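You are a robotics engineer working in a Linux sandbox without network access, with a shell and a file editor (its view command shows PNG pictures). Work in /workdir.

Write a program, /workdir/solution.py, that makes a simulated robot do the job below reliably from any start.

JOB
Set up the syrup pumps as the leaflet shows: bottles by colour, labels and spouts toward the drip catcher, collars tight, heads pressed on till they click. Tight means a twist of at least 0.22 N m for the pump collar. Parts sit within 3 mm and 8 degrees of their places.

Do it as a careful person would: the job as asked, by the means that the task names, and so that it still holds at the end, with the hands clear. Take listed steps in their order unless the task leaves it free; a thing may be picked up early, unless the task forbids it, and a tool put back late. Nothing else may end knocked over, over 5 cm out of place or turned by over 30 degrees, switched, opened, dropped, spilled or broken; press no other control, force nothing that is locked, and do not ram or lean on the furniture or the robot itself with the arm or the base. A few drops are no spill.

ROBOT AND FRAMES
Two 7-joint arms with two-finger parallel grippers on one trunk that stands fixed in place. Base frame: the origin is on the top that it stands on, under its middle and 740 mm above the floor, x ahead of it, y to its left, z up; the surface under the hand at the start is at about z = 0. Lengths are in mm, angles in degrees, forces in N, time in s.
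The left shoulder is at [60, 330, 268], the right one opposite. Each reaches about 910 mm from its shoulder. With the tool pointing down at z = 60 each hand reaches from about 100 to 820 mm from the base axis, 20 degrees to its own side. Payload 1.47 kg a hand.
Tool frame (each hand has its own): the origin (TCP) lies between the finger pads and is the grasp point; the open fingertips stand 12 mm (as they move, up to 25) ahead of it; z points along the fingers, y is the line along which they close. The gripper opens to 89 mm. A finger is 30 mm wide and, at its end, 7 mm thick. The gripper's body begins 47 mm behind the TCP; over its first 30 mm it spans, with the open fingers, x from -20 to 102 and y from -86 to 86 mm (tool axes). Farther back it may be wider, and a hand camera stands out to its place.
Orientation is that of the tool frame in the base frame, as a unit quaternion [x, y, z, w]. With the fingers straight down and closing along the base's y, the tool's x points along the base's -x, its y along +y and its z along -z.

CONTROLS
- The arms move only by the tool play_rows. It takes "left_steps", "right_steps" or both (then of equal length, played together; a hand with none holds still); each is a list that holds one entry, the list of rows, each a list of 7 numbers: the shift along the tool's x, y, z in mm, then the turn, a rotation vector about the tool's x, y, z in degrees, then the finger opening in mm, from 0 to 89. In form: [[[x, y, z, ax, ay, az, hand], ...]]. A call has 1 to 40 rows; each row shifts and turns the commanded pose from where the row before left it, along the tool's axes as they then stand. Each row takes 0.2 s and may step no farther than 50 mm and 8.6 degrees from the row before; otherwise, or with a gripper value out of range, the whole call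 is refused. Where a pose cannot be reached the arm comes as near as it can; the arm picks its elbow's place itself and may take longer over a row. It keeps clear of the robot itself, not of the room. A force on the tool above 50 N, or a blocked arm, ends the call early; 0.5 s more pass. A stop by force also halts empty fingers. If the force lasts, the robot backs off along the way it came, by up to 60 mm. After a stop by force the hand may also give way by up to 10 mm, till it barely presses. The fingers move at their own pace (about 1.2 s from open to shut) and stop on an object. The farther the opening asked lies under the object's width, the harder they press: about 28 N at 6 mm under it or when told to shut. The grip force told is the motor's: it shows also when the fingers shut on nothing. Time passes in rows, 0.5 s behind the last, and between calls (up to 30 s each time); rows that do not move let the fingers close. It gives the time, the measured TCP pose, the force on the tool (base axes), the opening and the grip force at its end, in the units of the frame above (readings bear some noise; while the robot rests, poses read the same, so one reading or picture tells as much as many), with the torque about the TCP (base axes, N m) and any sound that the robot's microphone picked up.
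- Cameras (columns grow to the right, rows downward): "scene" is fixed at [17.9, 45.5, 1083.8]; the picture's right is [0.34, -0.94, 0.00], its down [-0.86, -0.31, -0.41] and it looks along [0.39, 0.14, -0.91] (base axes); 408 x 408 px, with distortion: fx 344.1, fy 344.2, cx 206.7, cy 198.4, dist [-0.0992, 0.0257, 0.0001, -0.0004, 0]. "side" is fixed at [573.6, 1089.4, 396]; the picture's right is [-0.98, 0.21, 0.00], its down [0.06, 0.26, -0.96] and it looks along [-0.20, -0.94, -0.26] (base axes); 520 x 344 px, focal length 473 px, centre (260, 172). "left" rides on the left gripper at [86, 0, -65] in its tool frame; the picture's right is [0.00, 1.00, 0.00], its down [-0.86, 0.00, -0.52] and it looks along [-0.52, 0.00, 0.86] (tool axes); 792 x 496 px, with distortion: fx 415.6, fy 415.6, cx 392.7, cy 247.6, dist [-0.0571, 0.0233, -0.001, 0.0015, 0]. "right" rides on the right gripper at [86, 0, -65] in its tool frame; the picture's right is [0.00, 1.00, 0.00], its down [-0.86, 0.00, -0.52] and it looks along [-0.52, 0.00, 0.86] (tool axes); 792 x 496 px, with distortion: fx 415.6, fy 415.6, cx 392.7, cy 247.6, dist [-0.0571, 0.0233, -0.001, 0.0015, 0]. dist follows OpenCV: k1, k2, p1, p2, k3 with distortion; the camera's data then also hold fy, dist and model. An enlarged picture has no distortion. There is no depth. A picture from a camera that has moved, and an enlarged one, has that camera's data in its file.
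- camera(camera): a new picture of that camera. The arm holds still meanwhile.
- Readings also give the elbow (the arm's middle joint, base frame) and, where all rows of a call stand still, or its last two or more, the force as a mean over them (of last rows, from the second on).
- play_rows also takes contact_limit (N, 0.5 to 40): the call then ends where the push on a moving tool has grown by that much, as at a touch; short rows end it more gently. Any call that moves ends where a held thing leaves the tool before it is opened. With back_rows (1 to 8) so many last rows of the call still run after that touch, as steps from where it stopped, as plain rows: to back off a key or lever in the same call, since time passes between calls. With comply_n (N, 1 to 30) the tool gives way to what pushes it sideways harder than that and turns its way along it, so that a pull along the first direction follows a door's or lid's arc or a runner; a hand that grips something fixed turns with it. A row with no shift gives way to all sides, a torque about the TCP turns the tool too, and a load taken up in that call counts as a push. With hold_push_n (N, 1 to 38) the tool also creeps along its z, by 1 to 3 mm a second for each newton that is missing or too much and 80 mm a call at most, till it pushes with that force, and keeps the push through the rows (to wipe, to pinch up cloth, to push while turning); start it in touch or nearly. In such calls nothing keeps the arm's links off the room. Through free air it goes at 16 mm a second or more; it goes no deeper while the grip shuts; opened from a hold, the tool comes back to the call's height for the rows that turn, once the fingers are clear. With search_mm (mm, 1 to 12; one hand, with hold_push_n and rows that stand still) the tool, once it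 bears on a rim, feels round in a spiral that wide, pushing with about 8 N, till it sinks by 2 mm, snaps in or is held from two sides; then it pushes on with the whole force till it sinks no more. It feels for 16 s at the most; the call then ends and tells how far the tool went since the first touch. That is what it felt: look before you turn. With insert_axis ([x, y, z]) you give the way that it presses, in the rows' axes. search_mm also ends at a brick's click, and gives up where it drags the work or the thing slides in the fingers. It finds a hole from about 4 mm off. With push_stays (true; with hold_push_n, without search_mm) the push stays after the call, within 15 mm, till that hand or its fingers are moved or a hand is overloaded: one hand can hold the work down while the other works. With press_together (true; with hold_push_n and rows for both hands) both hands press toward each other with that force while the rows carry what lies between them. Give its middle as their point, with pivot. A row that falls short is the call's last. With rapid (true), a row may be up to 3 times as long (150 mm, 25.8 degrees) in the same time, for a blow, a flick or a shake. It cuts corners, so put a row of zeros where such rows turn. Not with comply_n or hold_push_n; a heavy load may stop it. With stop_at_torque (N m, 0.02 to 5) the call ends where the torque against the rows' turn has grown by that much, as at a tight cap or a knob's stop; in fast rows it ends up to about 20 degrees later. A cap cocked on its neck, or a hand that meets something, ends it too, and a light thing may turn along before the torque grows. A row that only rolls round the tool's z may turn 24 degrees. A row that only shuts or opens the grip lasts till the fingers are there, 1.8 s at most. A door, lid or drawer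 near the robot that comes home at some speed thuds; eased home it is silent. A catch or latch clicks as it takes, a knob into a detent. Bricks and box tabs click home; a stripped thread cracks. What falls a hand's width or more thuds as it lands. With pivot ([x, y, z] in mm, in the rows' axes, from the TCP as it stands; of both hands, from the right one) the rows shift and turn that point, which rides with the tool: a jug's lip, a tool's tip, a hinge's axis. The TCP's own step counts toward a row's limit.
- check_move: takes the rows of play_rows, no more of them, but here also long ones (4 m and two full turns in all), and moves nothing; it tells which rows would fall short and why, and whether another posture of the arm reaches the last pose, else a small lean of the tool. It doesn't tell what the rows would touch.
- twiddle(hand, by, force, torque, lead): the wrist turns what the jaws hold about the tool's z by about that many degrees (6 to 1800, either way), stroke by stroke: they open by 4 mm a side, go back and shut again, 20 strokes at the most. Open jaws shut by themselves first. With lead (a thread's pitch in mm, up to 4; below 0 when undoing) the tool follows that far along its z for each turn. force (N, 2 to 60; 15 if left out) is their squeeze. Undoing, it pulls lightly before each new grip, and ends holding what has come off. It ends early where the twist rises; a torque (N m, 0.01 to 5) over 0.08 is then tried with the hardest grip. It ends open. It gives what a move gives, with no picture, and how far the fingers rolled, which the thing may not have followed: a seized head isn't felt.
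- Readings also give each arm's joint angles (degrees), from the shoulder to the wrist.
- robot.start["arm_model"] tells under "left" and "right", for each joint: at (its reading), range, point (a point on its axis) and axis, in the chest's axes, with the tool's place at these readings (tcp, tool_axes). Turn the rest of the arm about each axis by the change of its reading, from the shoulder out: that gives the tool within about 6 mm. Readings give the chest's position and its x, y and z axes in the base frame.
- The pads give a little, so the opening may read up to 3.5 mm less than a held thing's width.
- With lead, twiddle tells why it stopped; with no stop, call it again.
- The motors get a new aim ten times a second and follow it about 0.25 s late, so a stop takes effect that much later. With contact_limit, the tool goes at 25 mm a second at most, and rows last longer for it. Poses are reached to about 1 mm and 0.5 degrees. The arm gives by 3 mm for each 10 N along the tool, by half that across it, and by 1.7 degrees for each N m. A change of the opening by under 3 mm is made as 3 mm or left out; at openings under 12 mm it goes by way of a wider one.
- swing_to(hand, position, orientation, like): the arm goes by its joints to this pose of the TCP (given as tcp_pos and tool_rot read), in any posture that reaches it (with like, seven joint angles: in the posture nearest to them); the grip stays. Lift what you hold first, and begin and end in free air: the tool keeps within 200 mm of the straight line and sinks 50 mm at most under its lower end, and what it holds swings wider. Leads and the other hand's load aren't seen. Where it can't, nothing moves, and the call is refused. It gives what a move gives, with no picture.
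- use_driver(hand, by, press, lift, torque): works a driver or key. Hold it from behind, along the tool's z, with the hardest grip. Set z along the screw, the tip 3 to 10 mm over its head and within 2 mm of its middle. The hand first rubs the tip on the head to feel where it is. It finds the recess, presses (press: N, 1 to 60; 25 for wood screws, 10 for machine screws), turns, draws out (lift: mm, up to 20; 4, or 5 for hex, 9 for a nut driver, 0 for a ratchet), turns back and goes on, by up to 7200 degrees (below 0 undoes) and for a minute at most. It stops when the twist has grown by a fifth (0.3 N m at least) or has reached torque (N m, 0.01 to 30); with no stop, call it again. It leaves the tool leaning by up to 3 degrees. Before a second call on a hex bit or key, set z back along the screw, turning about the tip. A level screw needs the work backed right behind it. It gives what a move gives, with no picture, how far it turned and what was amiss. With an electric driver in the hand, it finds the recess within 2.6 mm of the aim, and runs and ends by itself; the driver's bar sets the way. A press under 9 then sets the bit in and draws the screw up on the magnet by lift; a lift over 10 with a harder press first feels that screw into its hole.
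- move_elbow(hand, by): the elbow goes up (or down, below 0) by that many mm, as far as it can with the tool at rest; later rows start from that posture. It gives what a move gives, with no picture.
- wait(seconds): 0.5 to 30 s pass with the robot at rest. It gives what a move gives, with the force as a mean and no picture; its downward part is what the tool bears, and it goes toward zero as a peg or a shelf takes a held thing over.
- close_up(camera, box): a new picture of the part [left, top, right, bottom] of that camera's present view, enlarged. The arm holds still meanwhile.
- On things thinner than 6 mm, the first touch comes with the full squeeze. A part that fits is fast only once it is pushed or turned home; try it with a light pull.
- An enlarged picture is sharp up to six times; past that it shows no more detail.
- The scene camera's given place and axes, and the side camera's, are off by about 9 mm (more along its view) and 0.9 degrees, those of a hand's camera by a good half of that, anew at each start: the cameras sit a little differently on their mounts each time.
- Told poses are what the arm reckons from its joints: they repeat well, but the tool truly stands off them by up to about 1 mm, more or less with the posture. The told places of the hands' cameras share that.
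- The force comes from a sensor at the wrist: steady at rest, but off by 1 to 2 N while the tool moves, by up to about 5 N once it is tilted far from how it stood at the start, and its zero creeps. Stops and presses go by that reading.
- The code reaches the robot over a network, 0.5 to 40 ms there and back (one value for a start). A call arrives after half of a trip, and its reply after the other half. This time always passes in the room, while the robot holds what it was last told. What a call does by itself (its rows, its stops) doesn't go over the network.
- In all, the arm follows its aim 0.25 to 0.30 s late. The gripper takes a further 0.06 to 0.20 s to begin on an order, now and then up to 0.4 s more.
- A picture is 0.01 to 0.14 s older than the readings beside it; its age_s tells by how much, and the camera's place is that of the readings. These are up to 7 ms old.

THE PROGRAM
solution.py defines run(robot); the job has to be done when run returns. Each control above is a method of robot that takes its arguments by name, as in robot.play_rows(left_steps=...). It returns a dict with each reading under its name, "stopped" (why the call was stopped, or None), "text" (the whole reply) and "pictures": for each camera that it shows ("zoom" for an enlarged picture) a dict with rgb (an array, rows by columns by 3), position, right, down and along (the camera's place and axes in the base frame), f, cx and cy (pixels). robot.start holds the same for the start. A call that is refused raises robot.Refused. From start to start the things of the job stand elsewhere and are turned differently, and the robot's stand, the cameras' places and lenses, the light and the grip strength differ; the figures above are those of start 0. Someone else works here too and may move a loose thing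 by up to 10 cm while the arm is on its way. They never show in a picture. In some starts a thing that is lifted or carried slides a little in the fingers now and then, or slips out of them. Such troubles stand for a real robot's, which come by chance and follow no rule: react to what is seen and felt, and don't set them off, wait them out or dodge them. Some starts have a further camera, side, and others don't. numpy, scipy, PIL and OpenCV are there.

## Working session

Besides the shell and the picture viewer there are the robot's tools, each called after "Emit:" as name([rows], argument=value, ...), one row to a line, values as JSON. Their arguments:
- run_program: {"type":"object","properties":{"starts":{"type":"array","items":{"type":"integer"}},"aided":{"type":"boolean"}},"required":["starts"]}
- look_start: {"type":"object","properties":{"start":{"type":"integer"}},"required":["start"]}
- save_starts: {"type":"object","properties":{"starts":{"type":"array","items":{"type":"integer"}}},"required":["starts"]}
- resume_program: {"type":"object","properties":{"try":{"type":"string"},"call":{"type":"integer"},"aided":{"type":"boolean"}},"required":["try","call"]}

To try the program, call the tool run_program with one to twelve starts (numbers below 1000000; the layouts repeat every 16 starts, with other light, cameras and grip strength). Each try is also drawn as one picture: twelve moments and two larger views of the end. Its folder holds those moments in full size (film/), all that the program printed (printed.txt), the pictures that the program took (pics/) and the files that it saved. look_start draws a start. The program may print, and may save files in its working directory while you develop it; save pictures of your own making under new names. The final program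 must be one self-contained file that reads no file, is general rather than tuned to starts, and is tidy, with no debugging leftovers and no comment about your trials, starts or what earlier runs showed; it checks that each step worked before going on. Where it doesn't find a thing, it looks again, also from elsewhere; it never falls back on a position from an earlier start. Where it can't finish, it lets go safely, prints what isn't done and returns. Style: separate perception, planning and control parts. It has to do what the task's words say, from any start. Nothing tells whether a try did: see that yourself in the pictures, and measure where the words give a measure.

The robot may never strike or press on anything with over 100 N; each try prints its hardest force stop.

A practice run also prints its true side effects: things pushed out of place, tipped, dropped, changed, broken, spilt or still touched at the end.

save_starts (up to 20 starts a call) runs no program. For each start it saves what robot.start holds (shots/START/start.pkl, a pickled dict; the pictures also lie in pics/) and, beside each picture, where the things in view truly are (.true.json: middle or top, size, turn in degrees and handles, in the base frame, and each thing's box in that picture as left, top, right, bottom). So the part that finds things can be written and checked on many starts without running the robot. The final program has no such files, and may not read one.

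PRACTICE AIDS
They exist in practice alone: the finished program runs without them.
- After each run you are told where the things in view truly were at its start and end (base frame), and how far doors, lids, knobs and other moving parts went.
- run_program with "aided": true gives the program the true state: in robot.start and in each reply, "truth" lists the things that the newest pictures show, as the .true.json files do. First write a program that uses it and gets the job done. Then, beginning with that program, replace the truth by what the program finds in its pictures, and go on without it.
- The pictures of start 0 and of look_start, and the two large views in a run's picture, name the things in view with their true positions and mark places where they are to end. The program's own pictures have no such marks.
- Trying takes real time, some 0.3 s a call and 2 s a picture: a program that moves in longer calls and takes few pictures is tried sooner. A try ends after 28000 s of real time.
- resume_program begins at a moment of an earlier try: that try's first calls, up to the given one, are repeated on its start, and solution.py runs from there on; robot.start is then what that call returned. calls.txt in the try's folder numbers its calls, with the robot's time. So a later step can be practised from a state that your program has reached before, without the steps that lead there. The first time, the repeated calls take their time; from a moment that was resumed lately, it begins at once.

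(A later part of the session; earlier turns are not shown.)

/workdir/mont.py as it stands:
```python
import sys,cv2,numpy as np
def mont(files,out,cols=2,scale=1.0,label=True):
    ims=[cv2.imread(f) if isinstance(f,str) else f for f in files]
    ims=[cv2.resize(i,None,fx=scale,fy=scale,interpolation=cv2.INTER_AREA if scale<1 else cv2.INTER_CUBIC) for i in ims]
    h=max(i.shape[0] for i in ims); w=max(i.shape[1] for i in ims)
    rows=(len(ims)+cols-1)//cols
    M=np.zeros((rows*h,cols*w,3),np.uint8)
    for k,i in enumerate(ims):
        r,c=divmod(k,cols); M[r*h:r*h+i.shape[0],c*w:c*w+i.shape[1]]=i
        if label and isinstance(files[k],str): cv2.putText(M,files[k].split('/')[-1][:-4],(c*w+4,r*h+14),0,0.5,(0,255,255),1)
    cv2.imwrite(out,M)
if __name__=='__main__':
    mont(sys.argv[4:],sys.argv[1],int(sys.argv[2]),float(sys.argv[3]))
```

```bash
cd /workdir && cat src/e_plan.py src/f_control.py
```

```text
# =============================================================================
# Planning: grasps, places to look from, and routes between them
# =============================================================================

SENSES = {"left": 1, "right": -1}
FINGERS_DOWN = twist(about_y=180)
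WRIST_BEHIND, WRIST_ASIDE, ARM_LONGEST, ARM_SHORTEST = 247.0, 76.0, 638.0, 135.0
ROW_SHIFT, ROW_TURN = 42.0, 8.2


def tool_pose(point, azimuth, lean=0.0):
    """The tool with its camera looking toward the azimuth and its fingers leaning that way."""
    return upright(*point, azimuth) @ twist(about_y=-lean) @ FINGERS_DOWN


def looking_at(camera, target, azimuth, distance, lean=0.0):
    """The tool's pose that puts the target in the middle of the picture; camera is its pose in the tool's frame."""
    tool = tool_pose((0, 0, 0), azimuth, lean)
    return twist(*(target - mapped(tool @ camera, (0, 0, distance)))) @ tool


def azimuth_and_lean(tool):
    """The tool's turn about the upright, and the rotation vector that then tips it."""
    axis = np.cross(-UP, tool[:3, 2])
    lean = unit(axis) * np.degrees(np.arctan2(length(axis), -tool[2, 2]))
    return yaw_of(twist(0, 0, 0, *-lean) @ tool @ FINGERS_DOWN), lean


def wrist_of(side, tool):
    return tool[:3, 3] - WRIST_BEHIND * tool[:3, 2] - SHOULDERS[side]


def stretch(side, tool):
    """The distance from the shoulder to the wrist joint."""
    wrist = wrist_of(side, tool)
    return length(wrist - WRIST_ASIDE * unit(wrist - tool[:3, 2] * (wrist @ tool[:3, 2])))


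def roll_of(side, tool):
    """The last joint's angle, counted so that the ends of its range lie near 0 and 360."""
    outward = direction(heading(wrist_of(side, tool))) @ tool[:3, :3]
    return np.degrees(np.arctan2(outward[1], -outward[0])) * -1 % 360


def in_reach(side, tool, spare_roll=11.0):
    return (ARM_SHORTEST < stretch(side, tool) < ARM_LONGEST
            and spare_roll < roll_of(side, tool) < 360 - spare_roll)


def highest(side, tool, wanted):
    """The wanted height for this pose, or the nearest lower one that the arm reaches."""
    for z in np.arange(wanted, 60.0, -5.0):
        if stretch(side, raised(tool, z - tool[2, 3])) < ARM_LONGEST:
            return z
    return tool[2, 3]


def fan(side, radius, turn, lean, bearings):
    """Poses round the shoulder, above all things, from which the camera takes in the table."""
    return [tool_pose((*(SHOULDERS[side] + radius * direction(bearing))[:2], 350.0), bearing + turn, lean)
            for bearing in bearings]


SURVEYS = (fan("left", 470, -45, 5, (-5, 25, 55)) + fan("left", 470, -90, -18, range(48, -81, -16))
           + fan("left", 300, 90, -18, range(-80, 49, 32)),
           fan("left", 500, 60, -8, range(56, -73, -21)) + fan("left", 340, -90, -10, range(-100, 81, 30)))

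GRIPPERS = {}


def gripper(opening):
    opening = int(round(opening))
    if opening not in GRIPPERS:
        GRIPPERS[opening] = Shape(finger_solids(opening) + PALM + CAMERA_MOUNT)
    return GRIPPERS[opening]


def gap(mover, others, enough):
    """The least distance from a thing to the others, counted up to enough."""
    least, middle = enough, mover.middle
    for other in others:
        if other.distance(middle[None])[0] - mover.shape.radius > least:
            continue
        pair = (mover, other) if other.shape.radius > 110 else (other, mover)
        points = mapped(pair[0].pose, pair[0].shape.points)
        points = points[length(points - pair[1].middle, axis=1) < pair[1].shape.radius + least]
        if len(points):
            least = min(least, pair[1].distance(points).min())
    return least


def clearance(tools, opening, others, load=None, enough=30.0):
    """The least gap of the gripper, and of a load posed in the tool's frame, over these poses."""
    least = enough
    for tool in tools:
        least = gap(Thing("gripper", gripper(opening), tool), others, least)
        if load is not None:
            carried = load.at(tool @ load.pose)
            least = gap(carried, others, least)
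        if least < -5:
            break
    return least


def vantage(side, camera, points, azimuth, distance, lean, others):
    """A free pose near the one described from which the camera sees the points, or None."""
    for turn, farther, more in sorted(itertools.product((0, -20, 20, -40, 40), (0, 50, -40, 100), (0, -15, 15, -30)),
                                      key=lambda change: length(np.divide(change, (20, 50, 15)))):
        tool = looking_at(camera, points.mean(0), azimuth + turn, distance + farther, lean + more)
        if in_reach(side, tool) and clearance([tool], 89, others) >= 25:
            hidden = np.any([hidden_by(thing, points, (tool @ camera)[:3, 3]) for thing in others], axis=0)
            if hidden.mean() < 0.1:
                return tool
    return None


def line(start, goal, shift=ROW_SHIFT, turn=ROW_TURN):
    """Poses, a row apart, straight from the start to the goal."""
    step = untwist(inverse(start) @ goal)
    count = max(1, int(np.ceil(max(length(step[:3]) / shift, length(step[3:]) / turn))))
    return [start @ twist(*step * (index + 1) / count) for index in range(count)]


def sweep(side, start, goal, height, bulge, timing):
    """Poses that rise, go round the shoulder at the height, and sink to the goal.

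    The hand turns during the part of the way that timing gives, in the sense that keeps its last joint in range.
    """
    shoulder = SHOULDERS[side][:2]
    ends = [pose[:2, 3] - shoulder for pose in (start, goal)]
    radii, bearing = [length(end) for end in ends], heading(ends[0])
    swing = heading(ends[1]) - bearing
    (azimuth, lean), (last_azimuth, last_lean) = azimuth_and_lean(start), azimuth_and_lean(goal)
    turn = roll_of(side, goal) - roll_of(side, start) + swing
    turn += wrapped(last_azimuth - azimuth - turn)
    way = abs(np.radians(swing)) * max(radii) + abs(radii[1] - radii[0]) + 2 * abs(bulge)
    turning = np.hypot(turn, length(last_lean - lean)) / (timing[1] - timing[0])
    count = max(1, int(np.ceil(max(way / ROW_SHIFT, turning / (ROW_TURN - 0.4)))))
    level = []
    for share in np.linspace(0, 1, count + 1):
        turned = np.clip((share - timing[0]) / (timing[1] - timing[0]), 0, 1)
        radius = radii[0] + share * (radii[1] - radii[0]) + bulge * np.sin(np.pi * share)
        pose = twist(0, 0, 0, *(lean + turned * (last_lean - lean))) @ tool_pose((0, 0, 0), azimuth + turned * turn)
        pose[:2, 3] = shoulder + radius * direction(bearing + share * swing)[:2]
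        wanted = max(height, start[2, 3] + share * (goal[2, 3] - start[2, 3]))
        pose[2, 3] = wanted
        level.append(raised(pose, highest(side, pose, wanted) - wanted))
    corners = [start, *level, goal]
    return [pose for first, second in itertools.pairwise(corners) if not np.allclose(first, second, atol=1e-3)
            for pose in line(first, second)]


def route(side, start, goal, opening, others, load=None):
    """The plainest way from pose to pose that keeps clear of the others, and how clear it keeps."""
    hanging = fingertips_ahead(opening) if load is None else mapped(load.pose, load.shape.points)[:, 2].max()
    wanted = min(22.0, *(clearance([end], opening, others, load) - 1 for end in (start, goal)))
    lowest = min(start[2, 3], goal[2, 3])
    heights = sorted({max(lowest, hanging + over) for over in (75, 165, 225, 300)})
    spare_roll = min(11.0, *(abs(wrapped(roll_of(side, end))) for end in (start, goal))) - 3
    best = (None, -np.inf)
    for bulge, timing, height in itertools.product((0, -70, 70, 140, -140), ((0, 1), (0.5, 1), (0, 0.5)), heights):
        poses = sweep(side, start, goal, height, bulge, timing) or [goal]
        if all(in_reach(side, pose, spare_roll) for pose in poses[:-1]):
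            kept = clearance(poses, opening, others, load, wanted)
            if kept > best[1]:
                best = (poses, kept)
            if kept >= wanted:
                break
    return best


@dataclass(frozen=True)
class Hold:
    """How a kind of part is taken."""
    width: float            # between the pads
    tips_z: float           # height on the part down to which the fingertips reach
    spare: float            # the opening exceeds the width by this on the way in
    squeeze: float          # and lies under it by this to hold
    turns: tuple            # azimuths against the part's yaw
    leans: tuple
    lift: float             # how far the part is drawn out
    round: bool = False


ANY_TURN = tuple(range(0, 360, 15))
HOLDS = {
    "catcher": Hold(50, CATCHER_TOP - 6.0, 16, 9, (0, 180), (0,), 60),
    "bottle": Hold(50, 74, 20, 9, (0, 90, 180, 270), (0, -12, 12, -24, 24, -34, 34), 45),
    "body": Hold(10, 131, 22, 10, ANY_TURN, (0, -12, 12, -24, 24), 128, round=True),
    "collar": Hold(36.5, 7, 16, 9, ANY_TURN, (0, -12, 12, -24, 24, -34, 34), 60, round=True),
    "spring": Hold(20.5, 8, 16, 4, ANY_TURN, (0, -12, 12, -24, 24, -34, 34), 60, round=True),
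    "head": Hold(32, 11, 16, 9, (90, 270, 60, 120, 240, 300), (0, -12, 12, -24, 24), 60),
}


def grasp_pose(thing, turn, lean):
    """The tool's pose to hold the thing, which stands upright."""
    hold, slant = HOLDS[thing.name], np.radians(abs(lean))
    lower_corner = 6 * np.cos(slant) + 15 * np.sin(slant)
    pinch = hold.tips_z + max(6.0, lower_corner - 3)
    return thing.pose @ tool_pose((0, 0, pinch), turn, lean) @ twist(z=6 - fingertips_ahead(hold.width))


def drawn_out(name, tool, by):
    """The tool moved back from a grasp: upward with tall parts, else along its own axis."""
    return raised(tool, by) if name in ("bottle", "body") else tool @ twist(z=-by)


@dataclass
class Plan:
    """A way to move a part: the hand, the grasp, and the part's turn at its place."""
    side: str
    turn: float
    lean: float
    place: np.ndarray
    cost: float


def tightness(gap_left):
    return 60 * np.exp(-gap_left / 5)


def pick_cost(side, thing, turn, lean, others):
    hold, tool = HOLDS[thing.name], grasp_pose(thing, turn, lean)
    way = [drawn_out(thing.name, tool, by) for by in (0, 25, 50, max(hold.lift, 70))]
    if not all(in_reach(side, pose) for pose in (way[0], way[-1])):
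        return None
    kept = clearance(way, hold.width + hold.spare, others, enough=25.0)
    if kept < 1 or gap(Thing("palm", gripper(hold.width + hold.spare), tool), [thing], 5.0) < 0:
        return None
    return tightness(kept) + 0.5 * abs(lean) + 0.15 * max(stretch(side, way[-1]) - 590, 0)


def place_cost(side, thing, turn, lean, others, rise):
    """What it costs to hold the thing so at its place, the thing's pose; None if that can't be done."""
    tool = grasp_pose(thing, turn, lean)
    way = [raised(tool, by) for by in (0, 30, rise)]
    if not all(in_reach(side, pose, 14.0) for pose in (way[0], way[-1])):
        return None
    kept = clearance(way, HOLDS[thing.name].width + 8, others, enough=20.0)
    if kept < 1:
        return None
    return tightness(kept) + 0.15 * max(stretch(side, way[-1]) - 570, 0) + 0.1 * max(260 - stretch(side, tool), 0)


def plans(thing, places, rise, others, near_place, side_costs):
    """The ways to take the thing to one of these poses, best first."""
    hold, found = HOLDS[thing.name], []
    for side, lean in itertools.product(side_costs, hold.leans):
        if abs(lean) > 0 and any(plan.cost < 0.5 * abs(lean) for plan in found):
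            continue
        picks = {turn: cost for turn in hold.turns if (cost := pick_cost(side, thing, turn, lean, others)) is not None}
        ends = {}
        for turn, place in itertools.product(picks, places):
            key = round(wrapped(yaw_of(place) + turn))
            if key not in ends:
                ends[key] = place_cost(side, thing.at(place), turn, lean, near_place, rise)
            if ends[key] is not None:
                rolls = [roll_of(side, grasp_pose(thing.at(pose), turn, lean)) for pose in (thing.pose, place)]
                cost = side_costs[side] + picks[turn] + ends[key] + 0.02 * abs(rolls[1] - rolls[0])
                found.append(Plan(side, turn, lean, place, cost + 0.01 * abs(rolls[0] - 180)))
    return sorted(found, key=lambda plan: plan.cost)



def screwing_azimuth(collar, others):
    """The azimuth from which the hand has most room for its quarter-turn strokes on the collar."""
    def cost(azimuth):
        tools = [tool_pose(collar.pose[:3, 3] + UP * 22, azimuth - turned) for turned in range(-10, 101, 22)]
        if not all(in_reach("left", tool, 30.0) for tool in tools):
            return np.inf
        return tightness(clearance(tools, 56, others)) + 0.01 * abs(roll_of("left", tools[0]) - 235)

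    return min(ANY_TURN, key=cost)

# =============================================================================
# Control: one hand with its camera
# =============================================================================

class Setback(Exception):
    """A step did not come off."""


class Hand:
    """Moves one arm. Rows add to the commanded pose, so that pose is kept here as the aim."""

    def __init__(self, robot, side):
        self.robot, self.side, self.mount = robot, side, Mount()
        self.reply = robot.start
        self.aim, self.asked = self.pose, float(np.clip(self.opening, 0, 89))
        picture = robot.start["pictures"][side]
        self.camera, self.lens = inverse(self.pose) @ camera_pose(picture), picture

    def _reading(self, name):
        return np.array(self.reply[f"{self.side}_{name}"], float)

    @property
    def pose(self):
        pose = np.eye(4)
        pose[:3, :3], pose[:3, 3] = Rotation.from_quat(self._reading("tool_rot")).as_matrix(), self._reading("tcp_pos")
        return pose

    @property
    def opening(self):
        return float(self._reading("opening"))

    @property
    def force(self):
        return self._reading("ft_force")

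    @property
    def torque(self):
        return self._reading("ft_torque")

    def _rows(self, poses, start):
        return [[*map(float, untwist(inverse(first) @ second)), self.asked]
                for first, second in itertools.pairwise([start, *poses])]

    def _play(self, rows, **options):
        self.reply = self.robot.play_rows(**{f"{self.side}_steps": [rows]}, **options)
        LOG(self, rows, options)
        return self.reply["stopped"]

    @property
    def fell_short(self):
        return any("out of reach" in key for key in self.reply)

    @property
    def heard(self):
        return str(self.reply.get("heard") or "")

    @property
    def wound_up(self):
        """Whether the last joint stands a turn away from where the plans take it to be."""
        roll = 180 + self._reading("joint angles")[6] * SENSES[self.side]
        return abs(roll - roll_of(self.side, self.pose)) > 150

    def can_follow(self, poses):
        """Asks the robot whether the arm gets through these poses."""
        stride = -(-len(poses) // 40)
        rows = self._rows(poses[(len(poses) - 1) % stride::stride], self.aim)
        try:
            reply = self.robot.check_move(**{f"{self.side}_steps": [rows]})
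            NOTE("check", reply["text"][:300])
        except self.robot.Refused:
            return False
        return "every row is in reach" in reply["text"]

    def follow(self, poses, **options):
        """Goes through the poses, one to a row, and rests. Returns why it was stopped, or None."""
        poses = list(poses) + ([] if options else [poses[-1]])
        for first in range(0, len(poses), 40):
            part = poses[first:first + 40]
            stopped = self._play(self._rows(part, self.aim), **options)
            if stopped or self.fell_short or "hold_push_n" in options:
                self.aim = self.pose
                return stopped or ("out of reach" if self.fell_short else None)
            self.aim = part[-1]
        if not options and length(self.force) < 8:
            self.aim = self.aim @ twist(*0.3 * untwist(inverse(self.aim) @ self.pose))
        return None

    def go(self, poses):
        """Goes through the poses in free air."""
        if stopped := self.follow(poses):
            raise Setback(f"the {self.side} arm was stopped: {stopped}")

    def move(self, goal, pace=ROW_SHIFT):
        self.go(line(self.aim, goal, pace))

    def feel(self, goal, limit, pace=4.0):
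        """Goes straight toward the goal till the push has grown by the limit; tells whether it did."""
        stopped = self.follow(line(self.aim, goal, pace), contact_limit=limit)
        if stopped and "force" not in stopped:
            raise Setback(f"the {self.side} arm was stopped: {stopped}")
        return bool(stopped)

    def press(self, force, rows, shift=(0.0, 0.0), **options):
        """Pushes straight down with the force, and meanwhile shifts by so much in the level."""
        poses = [twist(*np.multiply(shift, min(1.0, (row + 1) / max(rows - 2, 1)))) @ self.aim for row in range(rows)]
        self.follow(poses, hold_push_n=force, insert_axis=(-UP @ self.aim[:3, :3]).tolist(), **options)

    def screw(self, by, torque, lead):
        """Turns what lies between the fingers, stroke by stroke. Returns how far, and why it stopped."""
        self.reply = self.robot.twiddle(hand=self.side, by=by, force=15, torque=torque, lead=lead)
        LOG(self, [], {})
        self.aim, self.asked = self.pose, self.opening
        return abs(self.reply.get("fingers rolled", 0.0)), self.reply["stopped"] or ""

    def swing(self, goal):
        """Goes by the joints to the goal, into a plain posture with the elbow up."""
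        first = -heading(wrist_of(self.side, goal)) * SENSES[self.side]
        last = (roll_of(self.side, goal) - 180) * SENSES[self.side]
        try:
            self.reply = self.robot.swing_to(hand=self.side, position=goal[:3, 3].tolist(),
                                             orientation=Rotation.from_matrix(goal[:3, :3]).as_quat().tolist(),
                                             like=[first, -10.0, 0.0, 100.0, 0.0, 80.0, last])
        except self.robot.Refused as refusal:
            raise Setback(f"the {self.side} arm cannot change its posture") from refusal
        self.aim = self.pose

    def set_fingers(self, opening):
        self.asked = float(np.clip(opening, 0, 89))
        self._play([[0.0] * 6 + [self.asked]])

    def view_from(self, tool):
        """What the camera would take in with the tool at this pose; the picture itself is not new."""
        view = View(self.lens, self.mount, [Thing("fingers", Shape(finger_solids(self.opening)), tool)])
        view.told = tool @ self.camera
        return view

    def look(self, points=None, margin=12.0):
        """A new picture, enlarged around the points if they are given."""
        size = np.array(self.lens["rgb"].shape[1::-1])
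        if points is None:
            picture = self.robot.camera(camera=self.side)["pictures"][self.side]
        else:
            view = self.view_from(self.pose)
            pixels = view.project(points)
            spare = margin * view.focal[0] / length(view.eye - points, axis=1).min()
            low, high = np.clip(pixels.min(0) - spare, 0, size - 40), np.clip(pixels.max(0) + spare, 40, size)
            low, high = np.minimum(low, high - 40), np.maximum(high, low + 40)
            picture = self.robot.close_up(camera=self.side, box=[*map(int, low), *map(int, high)])["pictures"]["zoom"]
        tool = camera_pose(picture) @ inverse(self.camera)
        view = View(picture, self.mount, self.view_from(tool).in_the_way)
        KEEP(self, picture, view, tool)
        return view
```

```bash
cd /workdir && cat src/g_job.py src/h_steps.py src/z_debug.py
```

```text
# =============================================================================
# Control: looking, taking and carrying
# =============================================================================

HOVER = 75.0


class Worker:
    """The left arm at work among the things on the bench."""

    def __init__(self, robot):
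        self.hand, self.idle = Hand(robot, "left"), Hand(robot, "right")
        self.bench = Bench()
        self.load = None        # the part in the fingers, posed in the tool's frame
        self.origin = None      # where it was taken from

    @property
    def carried(self):
        return self.load.at(self.hand.pose @ self.load.pose)

    def obstacles(self, *without):
        return self.bench.things(*without) + ROBOT + [Thing("gripper", gripper(self.idle.opening), self.idle.aim)]

    def travel(self, goal):
        hand = self.hand
        poses, kept = route(hand.side, hand.aim, goal, hand.asked, self.obstacles(), self.load)
        NOTE("route", kept, poses and len(poses))
        if poses is None or kept < 1:
            raise Setback("the arm has no clear way")
        hand.go(poses)

    def park_idle_arm(self):
        """Folds the right arm, so that it passes the wall, and swings it out of the way."""
        idle, shoulder = self.idle, SHOULDERS["right"]
        for bearing, radius in ((heading(idle.aim[:3, 3] - shoulder), 185), (-125, 185), (-135, 330)):
            goal = tool_pose(shoulder + direction(bearing) * radius + UP * 70, bearing - 90)
            poses, _ = route(idle.side, idle.aim, goal, idle.asked, ROBOT)
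            if poses is None:
                raise Setback("the right arm has no way to fold")
            idle.go(poses)

    def look_at(self, points, azimuth, distance, lean=0.0, margin=15.0, without=()):
        """Goes to where the camera sees the points, and returns that view; None if there is no such place."""
        tool = vantage(self.hand.side, self.hand.camera, points, azimuth, distance, lean, self.obstacles(*without))
        if tool is None:
            return None
        self.hand.asked = 89.0
        self.travel(tool)
        return self.hand.look(points, margin)

    def calibrate(self):
        """Looks at the empty caddy from all sides to learn how the camera sits; returns the views."""
        caddy = self.bench.caddy
        inward = heading(SHOULDERS["left"] - caddy.middle)
        top = mapped(caddy.pose, lattice((-130, 0, 130), (-72, 0, 72), [CADDY_TOP + 1]))
        views = [self.look_at(top, inward + turn, distance, lean, 30.0) for turn, distance, lean
                 in ((125, 400, 0), (65, 300, -20), (0, 430, 10), (0, 260, 0), (-65, 420, -20), (-125, 300, 0))]
        views = [view for view in views if view]
        before = self.hand.mount.error
        match = calibrate(self.hand.mount, views, caddy, 4.0, self.bench.things(caddy))
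        NOTE("calibrated", self.hand.mount.error, match)
        if not match.good(0.72):
            self.hand.mount.error = before
            raise Setback("the caddy does not show clearly")
        caddy.pose = upright(*match.pose[:2, 3], 0, yaw_of(match.pose))
        return views

    def read_tags(self, views):
        """Which colour goes into which pocket; where the tags do not show, the leaflet's order stands."""
        caddy, others = self.bench.caddy, self.bench.things(self.bench.caddy)
        view = self.look_at(mapped(caddy.pose, np.vstack(TAGS) - (0, 1, 0)), yaw_of(caddy.pose) + 90, 280)
        self.bench.colours = pocket_colours(caddy, [view] if view else views, others) or LEAFLET_COLOURS

    def read_label(self, bottle, views):
        """Turns the bottle's frame so that its -y side is the labelled one."""
        others, views = self.bench.things(bottle), list(views)
        for turn in FACES:
            faces = labelled_faces(bottle, views, others)
            if label_turn(faces) is None and (turn not in faces or len(faces) == len(FACES)):
                side = bottle.pose @ twist(about_z=turn)
                view = self.look_at(mapped(side, LABEL_PATCHES.reshape(-1, 3) - (0, 1, 0)), yaw_of(side) + 90, 230,
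                                    margin=45.0)
                views += [view] if view else []
        if (turn := label_turn(labelled_faces(bottle, views, others))) is None:
            raise Setback(f"the {bottle.colour} bottle's label does not show")
        bottle.pose = bottle.pose @ twist(about_z=turn)

    def survey(self):
        """Looks over the whole table, and again from elsewhere while anything is missing."""
        bench, views, first = self.bench, [], not self.bench.placed
        self.hand.asked = 89.0
        for poses in SURVEYS:
            for tool in poses:
                self.travel(tool)
                views.append(self.hand.look())
            if found := bench.find_caddy(views) if first else bench.find_station(views):
                bench.take_stock(views)
                if not bench.missing():
                    break
        if not found:
            raise Setback("the caddy does not show")
        if first:
            self.read_tags(views + self.calibrate())
        for bottle in [part for part in bench.loose if part.name == "bottle"]:
            self.read_label(bottle, views)

    def sight(self, thing, spread, view=None, guesses=turns(0)):
        """The thing's match from where the hand is, near the pose at which it is expected."""
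        others = self.bench.things(thing) + ([self.carried] if self.load else [])
        view = view or self.hand.look(thing.points, 6 + max(spread[:3]))
        match = max((fit(thing.at(thing.pose @ guess), [view], spread, others=others) for guess in guesses),
                    key=lambda match: match.share)
        NOTE("sight", thing.name, match, untwist(inverse(thing.pose) @ match.pose))
        return match

    def check_load(self, view=None):
        """Makes sure that the part is still in the fingers, and finds how it sits there."""
        hand, name = self.hand, self.load.name
        if not -4.5 < hand.opening - HOLDS[name].width < 3.0:
            raise Setback(f"the {name} is not in the fingers")
        view = view or hand.look(self.carried.points, 10)
        pinch = hand.pose @ twist(z=fingertips_ahead(hand.opening) - 6)
        match = fit(self.carried, [view], (2, 0, 0, 0, 0, 0), (0, 0.5, 0.3, 0.3, 1, 0.3), axes=pinch)
        NOTE("in hand", name, match, untwist(inverse(pinch) @ match.pose @ inverse(self.carried.pose) @ pinch))
        if not match.good(0.7):
            slid = fit(self.carried, [view], (6, 0, 6, 0, 8, 0), (0, 0.5, 0, 0.5, 0, 0.5), axes=pinch)
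            NOTE("slid", name, slid, untwist(inverse(pinch) @ slid.pose @ inverse(self.carried.pose) @ pinch))
            match = slid if slid.share > match.share + 0.1 else match
        if not match.good(0.35, 10):
            raise Setback(f"the {name} does not sit in the fingers as it should")
        self.load.pose = inverse(hand.pose) @ match.pose

    def take(self, part, plan):
        hand, hold = self.hand, HOLDS[part.name]
        hand.asked = hold.width + hold.spare
        self.travel(drawn_out(part.name, grasp_pose(part, plan.turn, plan.lean), HOVER))
        match = self.sight(part, (3.5, 3.5, 0, 0, 0, 0 if hold.round else 4),
                           guesses=SOUGHT["catcher"].guesses if part.name == "catcher" else turns(0))
        if not match.good(0.5):
            raise Setback(f"the {part.name} is not where it was")
        part.pose = match.pose
        tool = grasp_pose(part, plan.turn, plan.lean)
        hand.move(drawn_out(part.name, tool, 55))
        if hand.feel(tool, 6):
            raise Setback(f"the fingers met something beside the {part.name}")
        hand.set_fingers(hold.width - hold.squeeze)
        self.load, self.origin = part.at(inverse(hand.pose) @ part.pose), part.pose
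        self.load.pose[1, 3] = 0
        self.bench.loose.remove(part)
        hand.move(raised(hand.aim, hold.lift), 15)
        self.check_load()

    def holding_at(self, pose):
        """The tool's pose that brings the load to this pose."""
        return pose @ inverse(self.load.pose)

    def let_go(self, rise):
        """Opens the fingers a little and draws the hand back."""
        hand, name = self.hand, self.load.name
        hand.set_fingers(HOLDS[name].width + (5 if name == "catcher" else 10))
        self.load = None
        hand.move(hand.aim @ twist(z=-rise) if name == "catcher" else raised(hand.aim, rise), 12)

    def back_off(self):
        """After a setback: puts down what the fingers still hold, and lifts the hand clear."""
        hand = self.hand
        if self.load and hand.opening < HOLDS[self.load.name].width - 4.5:
            self.load = None
        hand.follow(line(hand.aim, raised(hand.aim, highest(hand.side, hand.aim, hand.aim[2, 3] + 130) - hand.aim[2, 3]), 15))
        if self.load:
            lift = HOLDS[self.load.name].lift
            self.travel(self.holding_at(raised(self.origin, lift)))
            hand.feel(self.holding_at(raised(self.origin, -3)), 4)
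            self.let_go(HOVER)


# =============================================================================
# The job
# =============================================================================

HOVERS = {"catcher": 32.0, "bottle": 36.0, "body": 125.0, "collar": 72.0, "spring": 52.0, "head": 32.0}
COLLAR_START, THREAD_PITCH, COLLAR_TORQUE = 134.0, 3.0, 0.3
HEAD_RESTS = 177.0
CATCHER_WAY = ((-2, 1.5, 18, 8, 1.2), (-2, 1.5, 8.3, 8, 1.2), (0.7, 0, 8.3, 8, 1.2), (0.5, 0, 5.5, 8, 0),
               (0.3, -1, 5, 8, 0))


class Job(Worker):
    """The leaflet's steps."""

    def __init__(self, robot):
        super().__init__(robot)
        self.fastened = set()

    def choose(self, name, pocket):
        """The part for a slot, and the best way to bring it there that the arm can go."""
        bench, place = self.bench, self.bench.place_of(name, pocket)
        places = [place @ turn for turn in turns(*(ANY_TURN if HOLDS[name].round else
                                                   (0, 180) if name == "catcher" else (0,)))]
        near_place = self.obstacles(*([bench.caddy] if name == "catcher" else bench.stack(pocket)))
        parts = [part for part in bench.loose
                 if part.name == name and (name != "bottle" or part.colour == bench.colours[pocket])]
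        ways = [(plan, part) for part in parts
                for plan in plans(part, places, HOVERS[name], self.obstacles(part),
                                  [thing for thing in near_place if thing is not part], {"left": 0})[:1]]
        if not ways:
            raise Setback(f"no {name} lies within reach" if parts else f"no {name} is to be seen")
        plan, part = min(ways, key=lambda way: way[0].cost)
        NOTE("plan", part, plan.turn, plan.lean, plan.cost)
        return part, plan

    def aim(self, name, pocket, place):
        """From one picture of the load and of what it goes onto, the place as the arm must take it."""
        bench = self.bench
        below = bench.caddy if name in ("catcher", "bottle") else bench.placed["bottle" if name == "body" else "body", pocket]
        spot = mapped(place, self.load.shape.points * (1, 1, 0)) if below is bench.caddy else below.points[below.points[:, 2] > 100]
        view = self.hand.look(np.vstack([self.carried.points, spot]), 60 if below is bench.caddy else 12)
        self.check_load(view)
        match = self.sight(below, (3, 3, 0, 0, 0, 0 if below.name == "body" else 1.5), view)
        if not match.good(0.45, 15):
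            raise Setback(f"the {below.name} is not where it was")
        return match.pose @ inverse(below.pose) @ place

    def lower(self, place, limit, deeper=2.0):
        """Lowers the load onto the place till it touches; returns how far above it that was."""
        self.hand.feel(self.holding_at(raised(place, -deeper)), limit, 3.0)
        NOTE("lowered", untwist(inverse(place) @ self.carried.pose), self.hand.force)
        return self.carried.pose[2, 3] - place[2, 3]

    def put_catcher(self, place):
        """The tray's back wall leaves no room for a finger, so the catcher goes in tilted, a corner first."""
        tray = upright(*place[:3, 3], yaw_of(self.bench.caddy.pose))
        flip = twist(about_z=180 * round(yaw_of(inverse(tray) @ place) / 180))
        for step, pace in zip(CATCHER_WAY, (10, 2, 1, 1, 1)):
            self.hand.move(self.holding_at(place @ flip @ twist(*step) @ flip), pace)
        return True

    def put_bottle(self, place):
        self.hand.move(self.holding_at(raised(place, 29)), 6)
        if self.lower(place, 4) > 12:
            self.hand.press(8, 12, search_mm=3)
            return self.lower(place, 4) < 4
        return self.carried.pose[2, 3] < place[2, 3] + 4

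    def put_body(self, place):
        self.hand.move(self.holding_at(raised(place, 118)), 6)
        return self.lower(place, 3) < 3

    def put_collar(self, place):
        self.hand.move(self.holding_at(raised(place, 68)), 6)
        return self.lower(raised(place, COLLAR_START - place[2, 3]), 3, 1.0) < 6

    def put_spring(self, place):
        self.hand.move(self.holding_at(raised(place, 49)), 6)
        return self.lower(place, 3) < 4

    def put_head(self, place):
        self.hand.move(self.holding_at(raised(place, 24)), 6)
        if self.lower(place, 3) > 17.5:
            return False
        self.hand.press(13, 10)
        NOTE("pressed", untwist(inverse(place) @ self.carried.pose), self.hand.force)
        return self.carried.pose[2, 3] < HEAD_RESTS + 4

    def install(self, name, pocket):
        """Takes a part to its slot, puts it in and sees that it stays there."""
        hand, (part, plan) = self.hand, self.choose(name, pocket)
        self.take(part, plan)
        place = plan.place
        self.travel(self.holding_at(raised(place, HOVERS[name])))
        for _ in range(3):
            place = self.aim(name, pocket, plan.place)
            if getattr(self, f"put_{name}")(place):
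                break
            hand.move(self.holding_at(raised(place, HOVERS[name])), 10)
        else:
            raise Setback(f"the {name} does not go in")
        self.let_go(60)
        rests = {"collar": COLLAR_START, "head": HEAD_RESTS}.get(name, place[2, 3])
        part = part.at(raised(place, rests - place[2, 3]))
        match = self.sight(part, (1.5, 1.5, 4, 0, 0, 0 if HOLDS[name].round else 3))
        NOTE("placed", name, pocket, TRUE(name, place[:, 3]))
        self.bench.placed[name, pocket] = part

    def fasten_collar(self, pocket):
        """Screws the collar down till it is tight."""
        hand, collar = self.hand, self.bench.placed["collar", pocket]
        others = self.obstacles(*self.bench.stack(pocket))
        azimuth = screwing_azimuth(collar, others)
        hand.asked = 54.0
        tool = tool_pose(collar.pose[:3, 3] + UP * 32.2, azimuth)
        self.travel(raised(tool, 45))
        match = self.sight(collar, (2.5, 2.5, 0, 0, 0, 0))
        tool[:2, 3] = match.pose[:2, 3]
        if hand.feel(tool, 6):
            raise Setback("the fingers met something beside the collar")
        for _ in range(4):
            rolled, stopped = hand.screw(1440, COLLAR_TORQUE, THREAD_PITCH)
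            if rolled < 25 and "torque asked" in stopped:
                break
        else:
            raise Setback("the collar does not come tight")
        hand.move(raised(hand.aim, 60), 12)
        collar.pose[2, 3] = SEATS_Z["collar"]
        self.sight(collar, (1.5, 1.5, 4, 0, 0, 0))
        NOTE("fastened", TRUE("collar", collar.pose[:, 3]))

    def fasten_head(self, pocket):
        """Presses the head down with the shut fingertips till it clicks."""
        hand, head = self.hand, self.bench.placed["head", pocket]
        tool = tool_pose(head.pose[:3, 3] + UP * (HEAD.height + 24), azimuth_and_lean(hand.aim)[0])
        hand.asked = 0.0
        hand.move(raised(tool, 30), 12)
        hand.set_fingers(0)
        hand.feel(raised(tool, -6), 4, 3.0)
        while "snap" not in hand.heard and hand.force[2] < 46 and hand.pose[2, 3] > tool[2, 3] - 14:
            astray = tool[:2, 3] - hand.pose[:2, 3]
            hand.follow([twist(*0.7 * astray, -2.5 if hand.force[2] < 22 else -1.5) @ hand.aim])
        clicked = "snap" in hand.heard
        hand.move(raised(tool, 8), 4)
        hand.asked = 60.0
        hand.move(raised(tool, 45), 8)
        head.pose[2, 3] = SEATS_Z["head"]
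        self.sight(head, (1.5, 1.5, 4, 0, 0, 5))
        NOTE("fastened", TRUE("head", head.pose[:, 3]))
        if not clicked:
            raise Setback("the head does not click")

    def steps_left(self):
        """The steps still to do, in the leaflet's order, each as a method, a name and a pocket."""
        steps = []
        for slot in SLOTS:
            if slot not in self.bench.placed:
                steps.append(("install", *slot))
            if slot[0] in ("collar", "head") and slot not in self.fastened:
                steps.append(("fasten", *slot))
        return steps

    def fasten(self, name, pocket):
        (self.fasten_collar if name == "collar" else self.fasten_head)(pocket)
        self.fastened.add((name, pocket))

    def work(self, surveyed=False):
        setbacks = 0
        while (steps := self.steps_left()) and setbacks < 3:
            try:
                if not surveyed:
                    self.survey()
                    surveyed = True
                CHECKPOINT(self)
                NOTE("step", steps[0])
                getattr(self, steps[0][0])(*steps[0][1:])
            except Setback as setback:
                print(f"Setback: {setback}.")
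                NOTE("SETBACK", setback)
                setbacks, surveyed = setbacks + 1, False
                self.back_off()
        self.travel(SURVEYS[0][0])
        for step in self.steps_left():
            print("Not done: {} the {} at pocket {}.".format(*step))


def run(robot):
    job = Job(robot)
    job.park_idle_arm()
    job.work()


import pickle, time, traceback, copy
np.set_printoptions(precision=2, suppress=True, linewidth=200)
_log = open('log.txt', 'w', buffering=1)
def SAY(*a): print(*a, file=_log)
class Counting:
    "numbers the calls as calls.txt does"
    def __init__(s, robot, n=0): s._r, s.n, s.truth = robot, n, {}
    def __getattr__(s, name):
        a = getattr(s._r, name)
        if name in ('start', 'Refused'): return a
        def call(**kw):
            s.n += 1
            r = a(**kw); s.last = r
            return r
        return call
def LOG(hand, rows, options):
    r = hand.reply
    extra = {k: v for k, v in r.items() if not k.startswith(('left_', 'right_', 'chest', 'text', 'pictures', 'truth', 'time_s', 'left joints', 'right joints', 'stopped in', 'stops so')) and v is not None}
    if 'stopped' in extra: extra['stopped'] = extra['stopped'].split('; the commanded')[0].replace('the force on the tool ', '').replace('stopped in ', '').replace(' (left hand)', '').replace('changed by as much as was asked', 'touch')
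    SAY(f" #{hand.robot.n} {r['time_s']:.0f}s {hand.side[0]} {len(rows)}r {options or ''} at {hand.pose[:3,3]} F{hand.force} T{hand.torque} op {hand.opening}/{r[hand.side+'_gripper_force']} j7 {r[hand.side+'_joint angles'][6]:.0f} {extra or ''}")
def KEEP(hand, picture, view, tool):
    view.number = hand.robot.n; view.tool = tool
    p = {k: v for k, v in picture.items() if k != 'rgb'}
    p.update(png=cv2.imencode('.png', picture['rgb'])[1], hand=hand.side, tool=tool, mount=hand.mount.error.copy(), opening=hand.opening)
    pickle.dump(p, open(f'v{view.number:03d}.pkl', 'wb'))
def _txt(a):
    if isinstance(a, Match): return f'[{a.pose[:3,3]} yaw {yaw_of(a.pose):.2f} tilt {tilt_of(a.pose):.1f} share {a.share:.2f} n {a.count}]'
    if isinstance(a, Thing): return f'<{a.name}{a.colour} {a.pose[:3,3].round(0)} {yaw_of(a.pose):.0f}>'
    if isinstance(a, float): return f'{a:.2f}'
    if isinstance(a, (list, tuple)): return '(' + ' '.join(map(_txt, a)) + ')'
    return str(a)
_ROBOT = [None]
def NOTE(*a): SAY(f'  v{_ROBOT[0].n}', *map(_txt, a))
def TRUE(name, near=None):
    T = [(t['centre'], t['yaw'], t['tilt'], t['foot_top_z']) for t in _ROBOT[0].last.get('truth', []) if name in t['name']]
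    return T if near is None else sorted(T, key=lambda t: length(np.array(t[0][:2]) - near[:2]))[:1]
SHAPES = dict(caddy=CADDY, catcher=CATCHER, bottle=BOTTLE, body=BODY, collar=COLLAR, spring=SPRING, head=HEAD, rack=RACK, wall=WALL, leaflet=LEAFLET, jar=JAR)
def _plain(o, memo):
    if isinstance(o, Shape):
        for k, v in SHAPES.items():
            if o is v: return ('@shape', k)
    if isinstance(o, Counting): return ('@robot',)
    if isinstance(o, (list, tuple)): return type(o)(_plain(x, memo) for x in o)
    if isinstance(o, dict): return {k: _plain(v, memo) for k, v in o.items() if k not in ('pictures', 'truth', 'text', 'rgb')}
    if globals().get(type(o).__name__) is type(o) and hasattr(o, '__dict__'):
        if id(o) in memo: return ('@ref', id(o))
        memo.add(id(o)); return ('@obj', type(o).__name__, _plain(o.__dict__, memo), id(o))
    return o
def _rich(o, memo):
    tag = o[0] if isinstance(o, tuple) and len(o) and isinstance(o[0], str) else ''
    if tag == '@shape': return SHAPES[o[1]]
    if tag == '@robot': return _ROBOT[0]
    if tag == '@ref': return memo[o[1]]
    if tag == '@obj':
        x = memo[o[3]] = object.__new__(globals()[o[1]]); x.__dict__.update(_rich(o[2], memo)); return x
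    if isinstance(o, (list, tuple)): return type(o)(_rich(x, memo) for x in o)
    if isinstance(o, dict): return {k: _rich(v, memo) for k, v in o.items()}
    return o
def CHECKPOINT(job, *extra):
    n = _ROBOT[0].n
    pickle.dump(_plain(dict(n=n, job=job, extra=extra), set()), open(f'state{n:03d}.pkl', 'wb'))
    SAY('  == checkpoint', n)
def begin(robot):
    _ROBOT[0] = robot = Counting(robot); robot.last = robot.start
    if STATE is None: return Job(robot), None
    st = _rich(pickle.loads(STATE), {}); robot.n = st['n']; job = st['job']
    for h in (job.hand, job.idle): h.lens['rgb'] = np.zeros((496, 792, 3), np.uint8)
    for k, v in Job(robot).__dict__.items() if 'left' in robot.start.get('pictures', {}) and 'right' in robot.start.get('pictures', {}) else (): job.__dict__.setdefault(k, v)
    return job, st['extra']
def run(robot):
    job, extra = begin(robot)
    try:
        if extra is None: job.park_idle_arm()
        job.work(extra is not None)
    except Exception:
        SAY(traceback.format_exc()); raise
```

```bash
cd /workdir && ls runs | tail -5; grep -h "out of reach" runs/022*/log.txt | cut -c1-900; cat lg.py; cat dev.py
```

```text
020_start7
020_start8
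021_start5
022_start10
022_start3
 #443 1082s l 19r  at [ 119.4 -164.2  134.6] F[ 0.2 -0.5 -0.1] T[ 0.05  0.03 -0.01] op 47.6/0.0 j7 -106 {'left hand out of reach, approached as far as the arm can': 'row 16 (row 16: the arm would meet the other arm; short by 33.0 mm and 5.0 degrees)'}
  v443 SETBACK the left arm was stopped: out of reach
 #444 1083s l 10r  at [ 119.3 -164.1  135.7] F[ 0.3 -0.4 -0.2] T[ 0.04  0.05 -0.02] op 47.6/0.1 j7 -106 {'left hand out of reach, approached as far as the arm can': 'row 1 (row 1: the arm would meet the other arm; short by 14.0 mm and 0.0 degrees)'}
 #90 174s l 31r  at [453.3 152.3 199.1] F[-0.2  0.1 -0.9] T[ 0.   -0.04  0.01] op 50.0/27.7 j7 -0 {'left hand out of reach, approached as far as the arm can': "row 29 (row 29: the arm would meet the robot's body; short by 23.0 mm and 0.0 degrees)"}
  v90 SETBACK the left arm was stopped: out of reach
 #374 922s l 15r  at [ 176.1 -171.7  111.8] F[ 0.   0.3 -0.7] T[-0.06  0.01  0.  ] op 48.5/0.0 j7 17 {'left hand out of reach, approached as far as the arm can': 'row 14 (row 14: the arm would meet the other arm; short by 9.0 mm and 1.0 degrees)'}
  v374 SETBACK the left arm was stopped: out of reach
 #375 923s l 10r  at [ 176.  -171.4  112.7] F[ 0.3  0.4 -0.7] T[-0.07  0.05  0.  ] op 48.5/0.1 j7 16 {'left hand out of reach, approached as far as the arm can': 'row 1 (row 1: the arm would meet the other arm; short by 14.0 mm and 0.0 degrees)'}
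 #422 1005s l 6r  at [ 290.8 -112.5  350. ] F[-0.1  0.2 -0.7] T[-0.03  0.    0.  ] op 88.4/0.1 j7 -101 {'left hand out of reach, approached as far as the arm can': 'row 4 (row 4: joint 1 at its end (1 is at the shoulder); short by 29.0 mm and 3.0 degrees)'}
  v422 SETBACK the left arm was stopped: out of reach
 #423 1006s l 10r  at [ 292.2 -112.5  355.6] F[-0.4 -0.4 -0.5] T[ 0.03 -0.02 -0.01] op 88.4/0.0 j7 -102 {'left hand out of reach, approached as far as the arm can': 'row 1 (row 1: joint 1 at its end (1 is at the shoulder); short by 9.0 mm and 0.0 degrees)'}
"lg.py RUN START [from [to]] [-a]: a run's log, without routes"
import sys,glob,re
a=[x for x in sys.argv[1:] if not x.startswith('-')]; f=glob.glob(f'/workdir/runs/{int(a[0]):03d}_start{a[1]}/log.txt')[0]
lo=int(a[2]) if len(a)>2 else 0; hi=int(a[3]) if len(a)>3 else 1e9; n=0
for l in open(f):
    m=re.match(r'\s*[#v](\d+)',l); n=int(m[1]) if m else n
    if not lo<=n<=hi or 'checkpoint' in l and '-c' not in sys.argv: continue
    if ' route ' in l and '-r' not in sys.argv: continue
    if l.startswith(' #') and '-a' not in sys.argv and not re.search('stopped|heard|reach|left the',l): continue
    l=re.sub(r'\s+',' ',l).replace('np.float64','').replace('[ ','[').replace(' ]',']')
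    l=re.sub(r'(?<![\d.])(-?)0\.(\d)',r'\1.\2',l); l=re.sub(r'(\d\d\d\.\d)\d',r'\1',l); l=re.sub(r'-?0\.(?=[ \]])','0',l).replace(' tilt .0','').replace(' share ',' s')
    print(l.strip()[:250])
"offline helpers: loads the source parts into one namespace"
import glob,pickle,time,sys
def NOTE(*a): print(*[x.round(2) if hasattr(x,'round') else x for x in a])
for f in sorted(glob.glob('/workdir/src/[a-h]_*.py')): exec(compile(open(f).read(),f,'exec'))
from mont import mont
def L(f): return pickle.load(open(f,'rb'))
def draw(view,things,others=(),gamma=.7):
    im=(255*(view.rgb[...,::-1]/255)**gamma).astype(np.uint8).copy()
    for t in things:
        o=Outline(view,t,[x for x in others if x is not t])
        if not len(o): continue
        off,cl=o.nearest_edges(max(1.2,.5*o.scale))
        for u,c in zip(o.pixels,cl): cv2.circle(im,tuple((u*16).astype(int)),16,(0,255,255) if c>CLEAR_EDGE else (255,0,255),-1,cv2.LINE_AA,4)
    return im
def show(m): return f'{m.pose[:3,3].round(2)} yaw {yaw_of(m.pose):.2f} tilt {tilt_of(m.pose):.2f} share {m.share:.2f} n {m.count}'
def V(f,mount=None):
    p=L(f); p['rgb']=cv2.imdecode(p['png'],1)
    v=View(p,mount or Mount(p['mount']),[Thing('fingers',Shape(finger_solids(p['opening'])),p['tool'])]); v.tool=p['tool']; v.hand=p['hand']; return v
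def pics(run,nums,cols=2,scale=1.,gamma=.8):
    d=RUN(run); ims=[]
    for n in nums:
        im=(255*(V(f'{d}/v{n:03d}.pkl').rgb[...,::-1]/255)**gamma).astype(np.uint8).copy(); cv2.putText(im,str(n),(5,28),0,1,(0,255,255),2); ims.append(im)
    mont(ims,'/workdir/v/m.png',cols,scale)

def RUN(run): return glob.glob(f'/workdir/runs/{run:03d}_*')[0] if isinstance(run,int) else f'/workdir/runs/{run[0]:03d}_start{run[1]}'
def nums(run): return sorted(int(f.split('/v')[-1][:-4]) for f in glob.glob(RUN(run)+'/v*.pkl'))
np.set_printoptions(precision=1,suppress=True,linewidth=200)
def load(st,r=None):
    r=r or (19 if st in (0,2,9,13) else 20)
    run=(r,st); ns=nums(run); d=RUN(run)
    txt=[l for l in open(d+'/log.txt') if 'calibrated' in l][0]; err=np.array(txt.split('[')[1].split(']')[0].split(),float)
    m=Mount(err); return [V(f'{d}/v{n:03d}.pkl',m) for n in ns],L(d+'/truth.pkl')
```

```bash
cd /workdir && grep -n "SETBACK" runs/022_start10/log.txt; python3 lg.py 22 10 | grep -B9 SETBACK | cut -c1-220
```

```text
151:  v96 SETBACK the bottle does not go in
511:  v322 SETBACK the spring does not sit in the fingers as it should
685:  v443 SETBACK the left arm was stopped: out of reach
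#89 185s l 8r {'contact_limit': 4} at [318.3 202.5 128.8] F[1. -.4 -.2] T[-.02 -.08 -.03] op 50.0/24.2 j7 -108 {'stopped': 'row 2: touch'}
v89 lowered [-3.83 1.44 20.71 -.03 -.24 -1.53] [1. -.4 -.2]
v91 in hand bottle [[322.4 206.3 45.25] yaw -33.38 tilt .5 s.49 n 116] [-.12 -.36 -.02 .02 .18 .03]
v91 slid bottle [[322.2 206.0 45.24] yaw -33.40 tilt .6 s.49 n 106] [-.49 -.39 -.05 .01 .65 .05]
v91 sight caddy [[376.9 130.3 0] yaw -33.23 s.79 n 168] [-.02 -.61 0 0 0 .11]
#93 189s l 11r {'contact_limit': 4} at [320.6 199.5 128.9] F[.3 .1 .1] T[-.03 0 0] op 50.0/24.2 j7 -105 {'stopped': 'row 5: touch'}
v93 lowered [-1.48 .73 20.86 .28 .41 -.16] [.3 .1 .1]
#95 207s l 8r {'contact_limit': 4} at [323.1 197.8 129.2] F[-.2 -.1 .1] T[.03 .06 -.01] op 50.0/23.6 j7 -104 {'stopped': 'row 3: touch'}
v95 lowered [1.2 .86 21.18 .39 .61 -.16] [-.2 -.1 .1]
v96 SETBACK the bottle does not go in
--
#312 881s l 17r {'contact_limit': 3} at [392.5 156.5 178.5] F[-.6 -1. .3] T[.14 -.03 .01] op 21.2/16.4 j7 75 {'stopped': 'row 17: touch'}
v312 lowered [0 -.06 .16 -.18 .03 .16] [-.6 -1. .3]
v315 sight spring [[395.7 157.4 145.0] yaw 41.75 s.97 n 64] [1.64 -.73 .41 0 0 0]
v315 placed spring 1 (((395.0 158.0 157.0) -100.0 0 (145.0 169.0)))
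v315 step (install spring 2)
v315 plan <spring [83. 99. 0] -0> 120 0 2.83
v317 sight spring [[83.02 98.2 0] yaw .00 s.97 n 72] [.21 -.71 0 0 0 0]
v322 in hand spring [[82.79 97.85 60.29] yaw -.00 s.14 n 29] [.42 .06 .01 -.01 0 0]
v322 slid spring [[83.23 97.41 58.2] yaw .00 tilt .5 s.14 n 29] [1.15 -.1 2.1 .02 -.54 0]
v322 SETBACK the spring does not sit in the fingers as it should
--
v431 placed head 1 (((383.0 141.0 189.0) -33.00 1 (174.0 203.0)))
v431 step (fasten head 1)
#434 1069s l 12r {'contact_limit': 4} at [393. 157.3 227.] F[.4 -.6 .4] T[.09 -.01 0] op .0/19.8 j7 -88 {'stopped': 'row 12: touch'}
#439 1074s l 2r at [393.5 156.9 222.6] F[-.2 0 13.6] T[.11 .03 0] op .0/21.9 j7 -88 {'heard': 'snap'}
v442 sight head [[394.8 157.2 169.9] yaw -33.29 s.76 n 97] [.78 .8 -.04 0 0 -.07]
v442 fastened (((384.0 141.0 184.0) -33.00 0 (170.0 198.0)))
v442 step (install head 2)
v442 plan <head [33. -208. 0] 177> 120 12 10.69
#443 1082s l 19r at [119.4 -164.2 134.6] F[.2 -.5 -.1] T[.05 .03 -.01] op 47.6/.0 j7 -106 {'left hand out of reach, approached as far as the arm can': 'row 16 (row 16: the arm would meet the other arm; short by 33.0 mm a
v443 SETBACK the left arm was stopped: out of reach
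```

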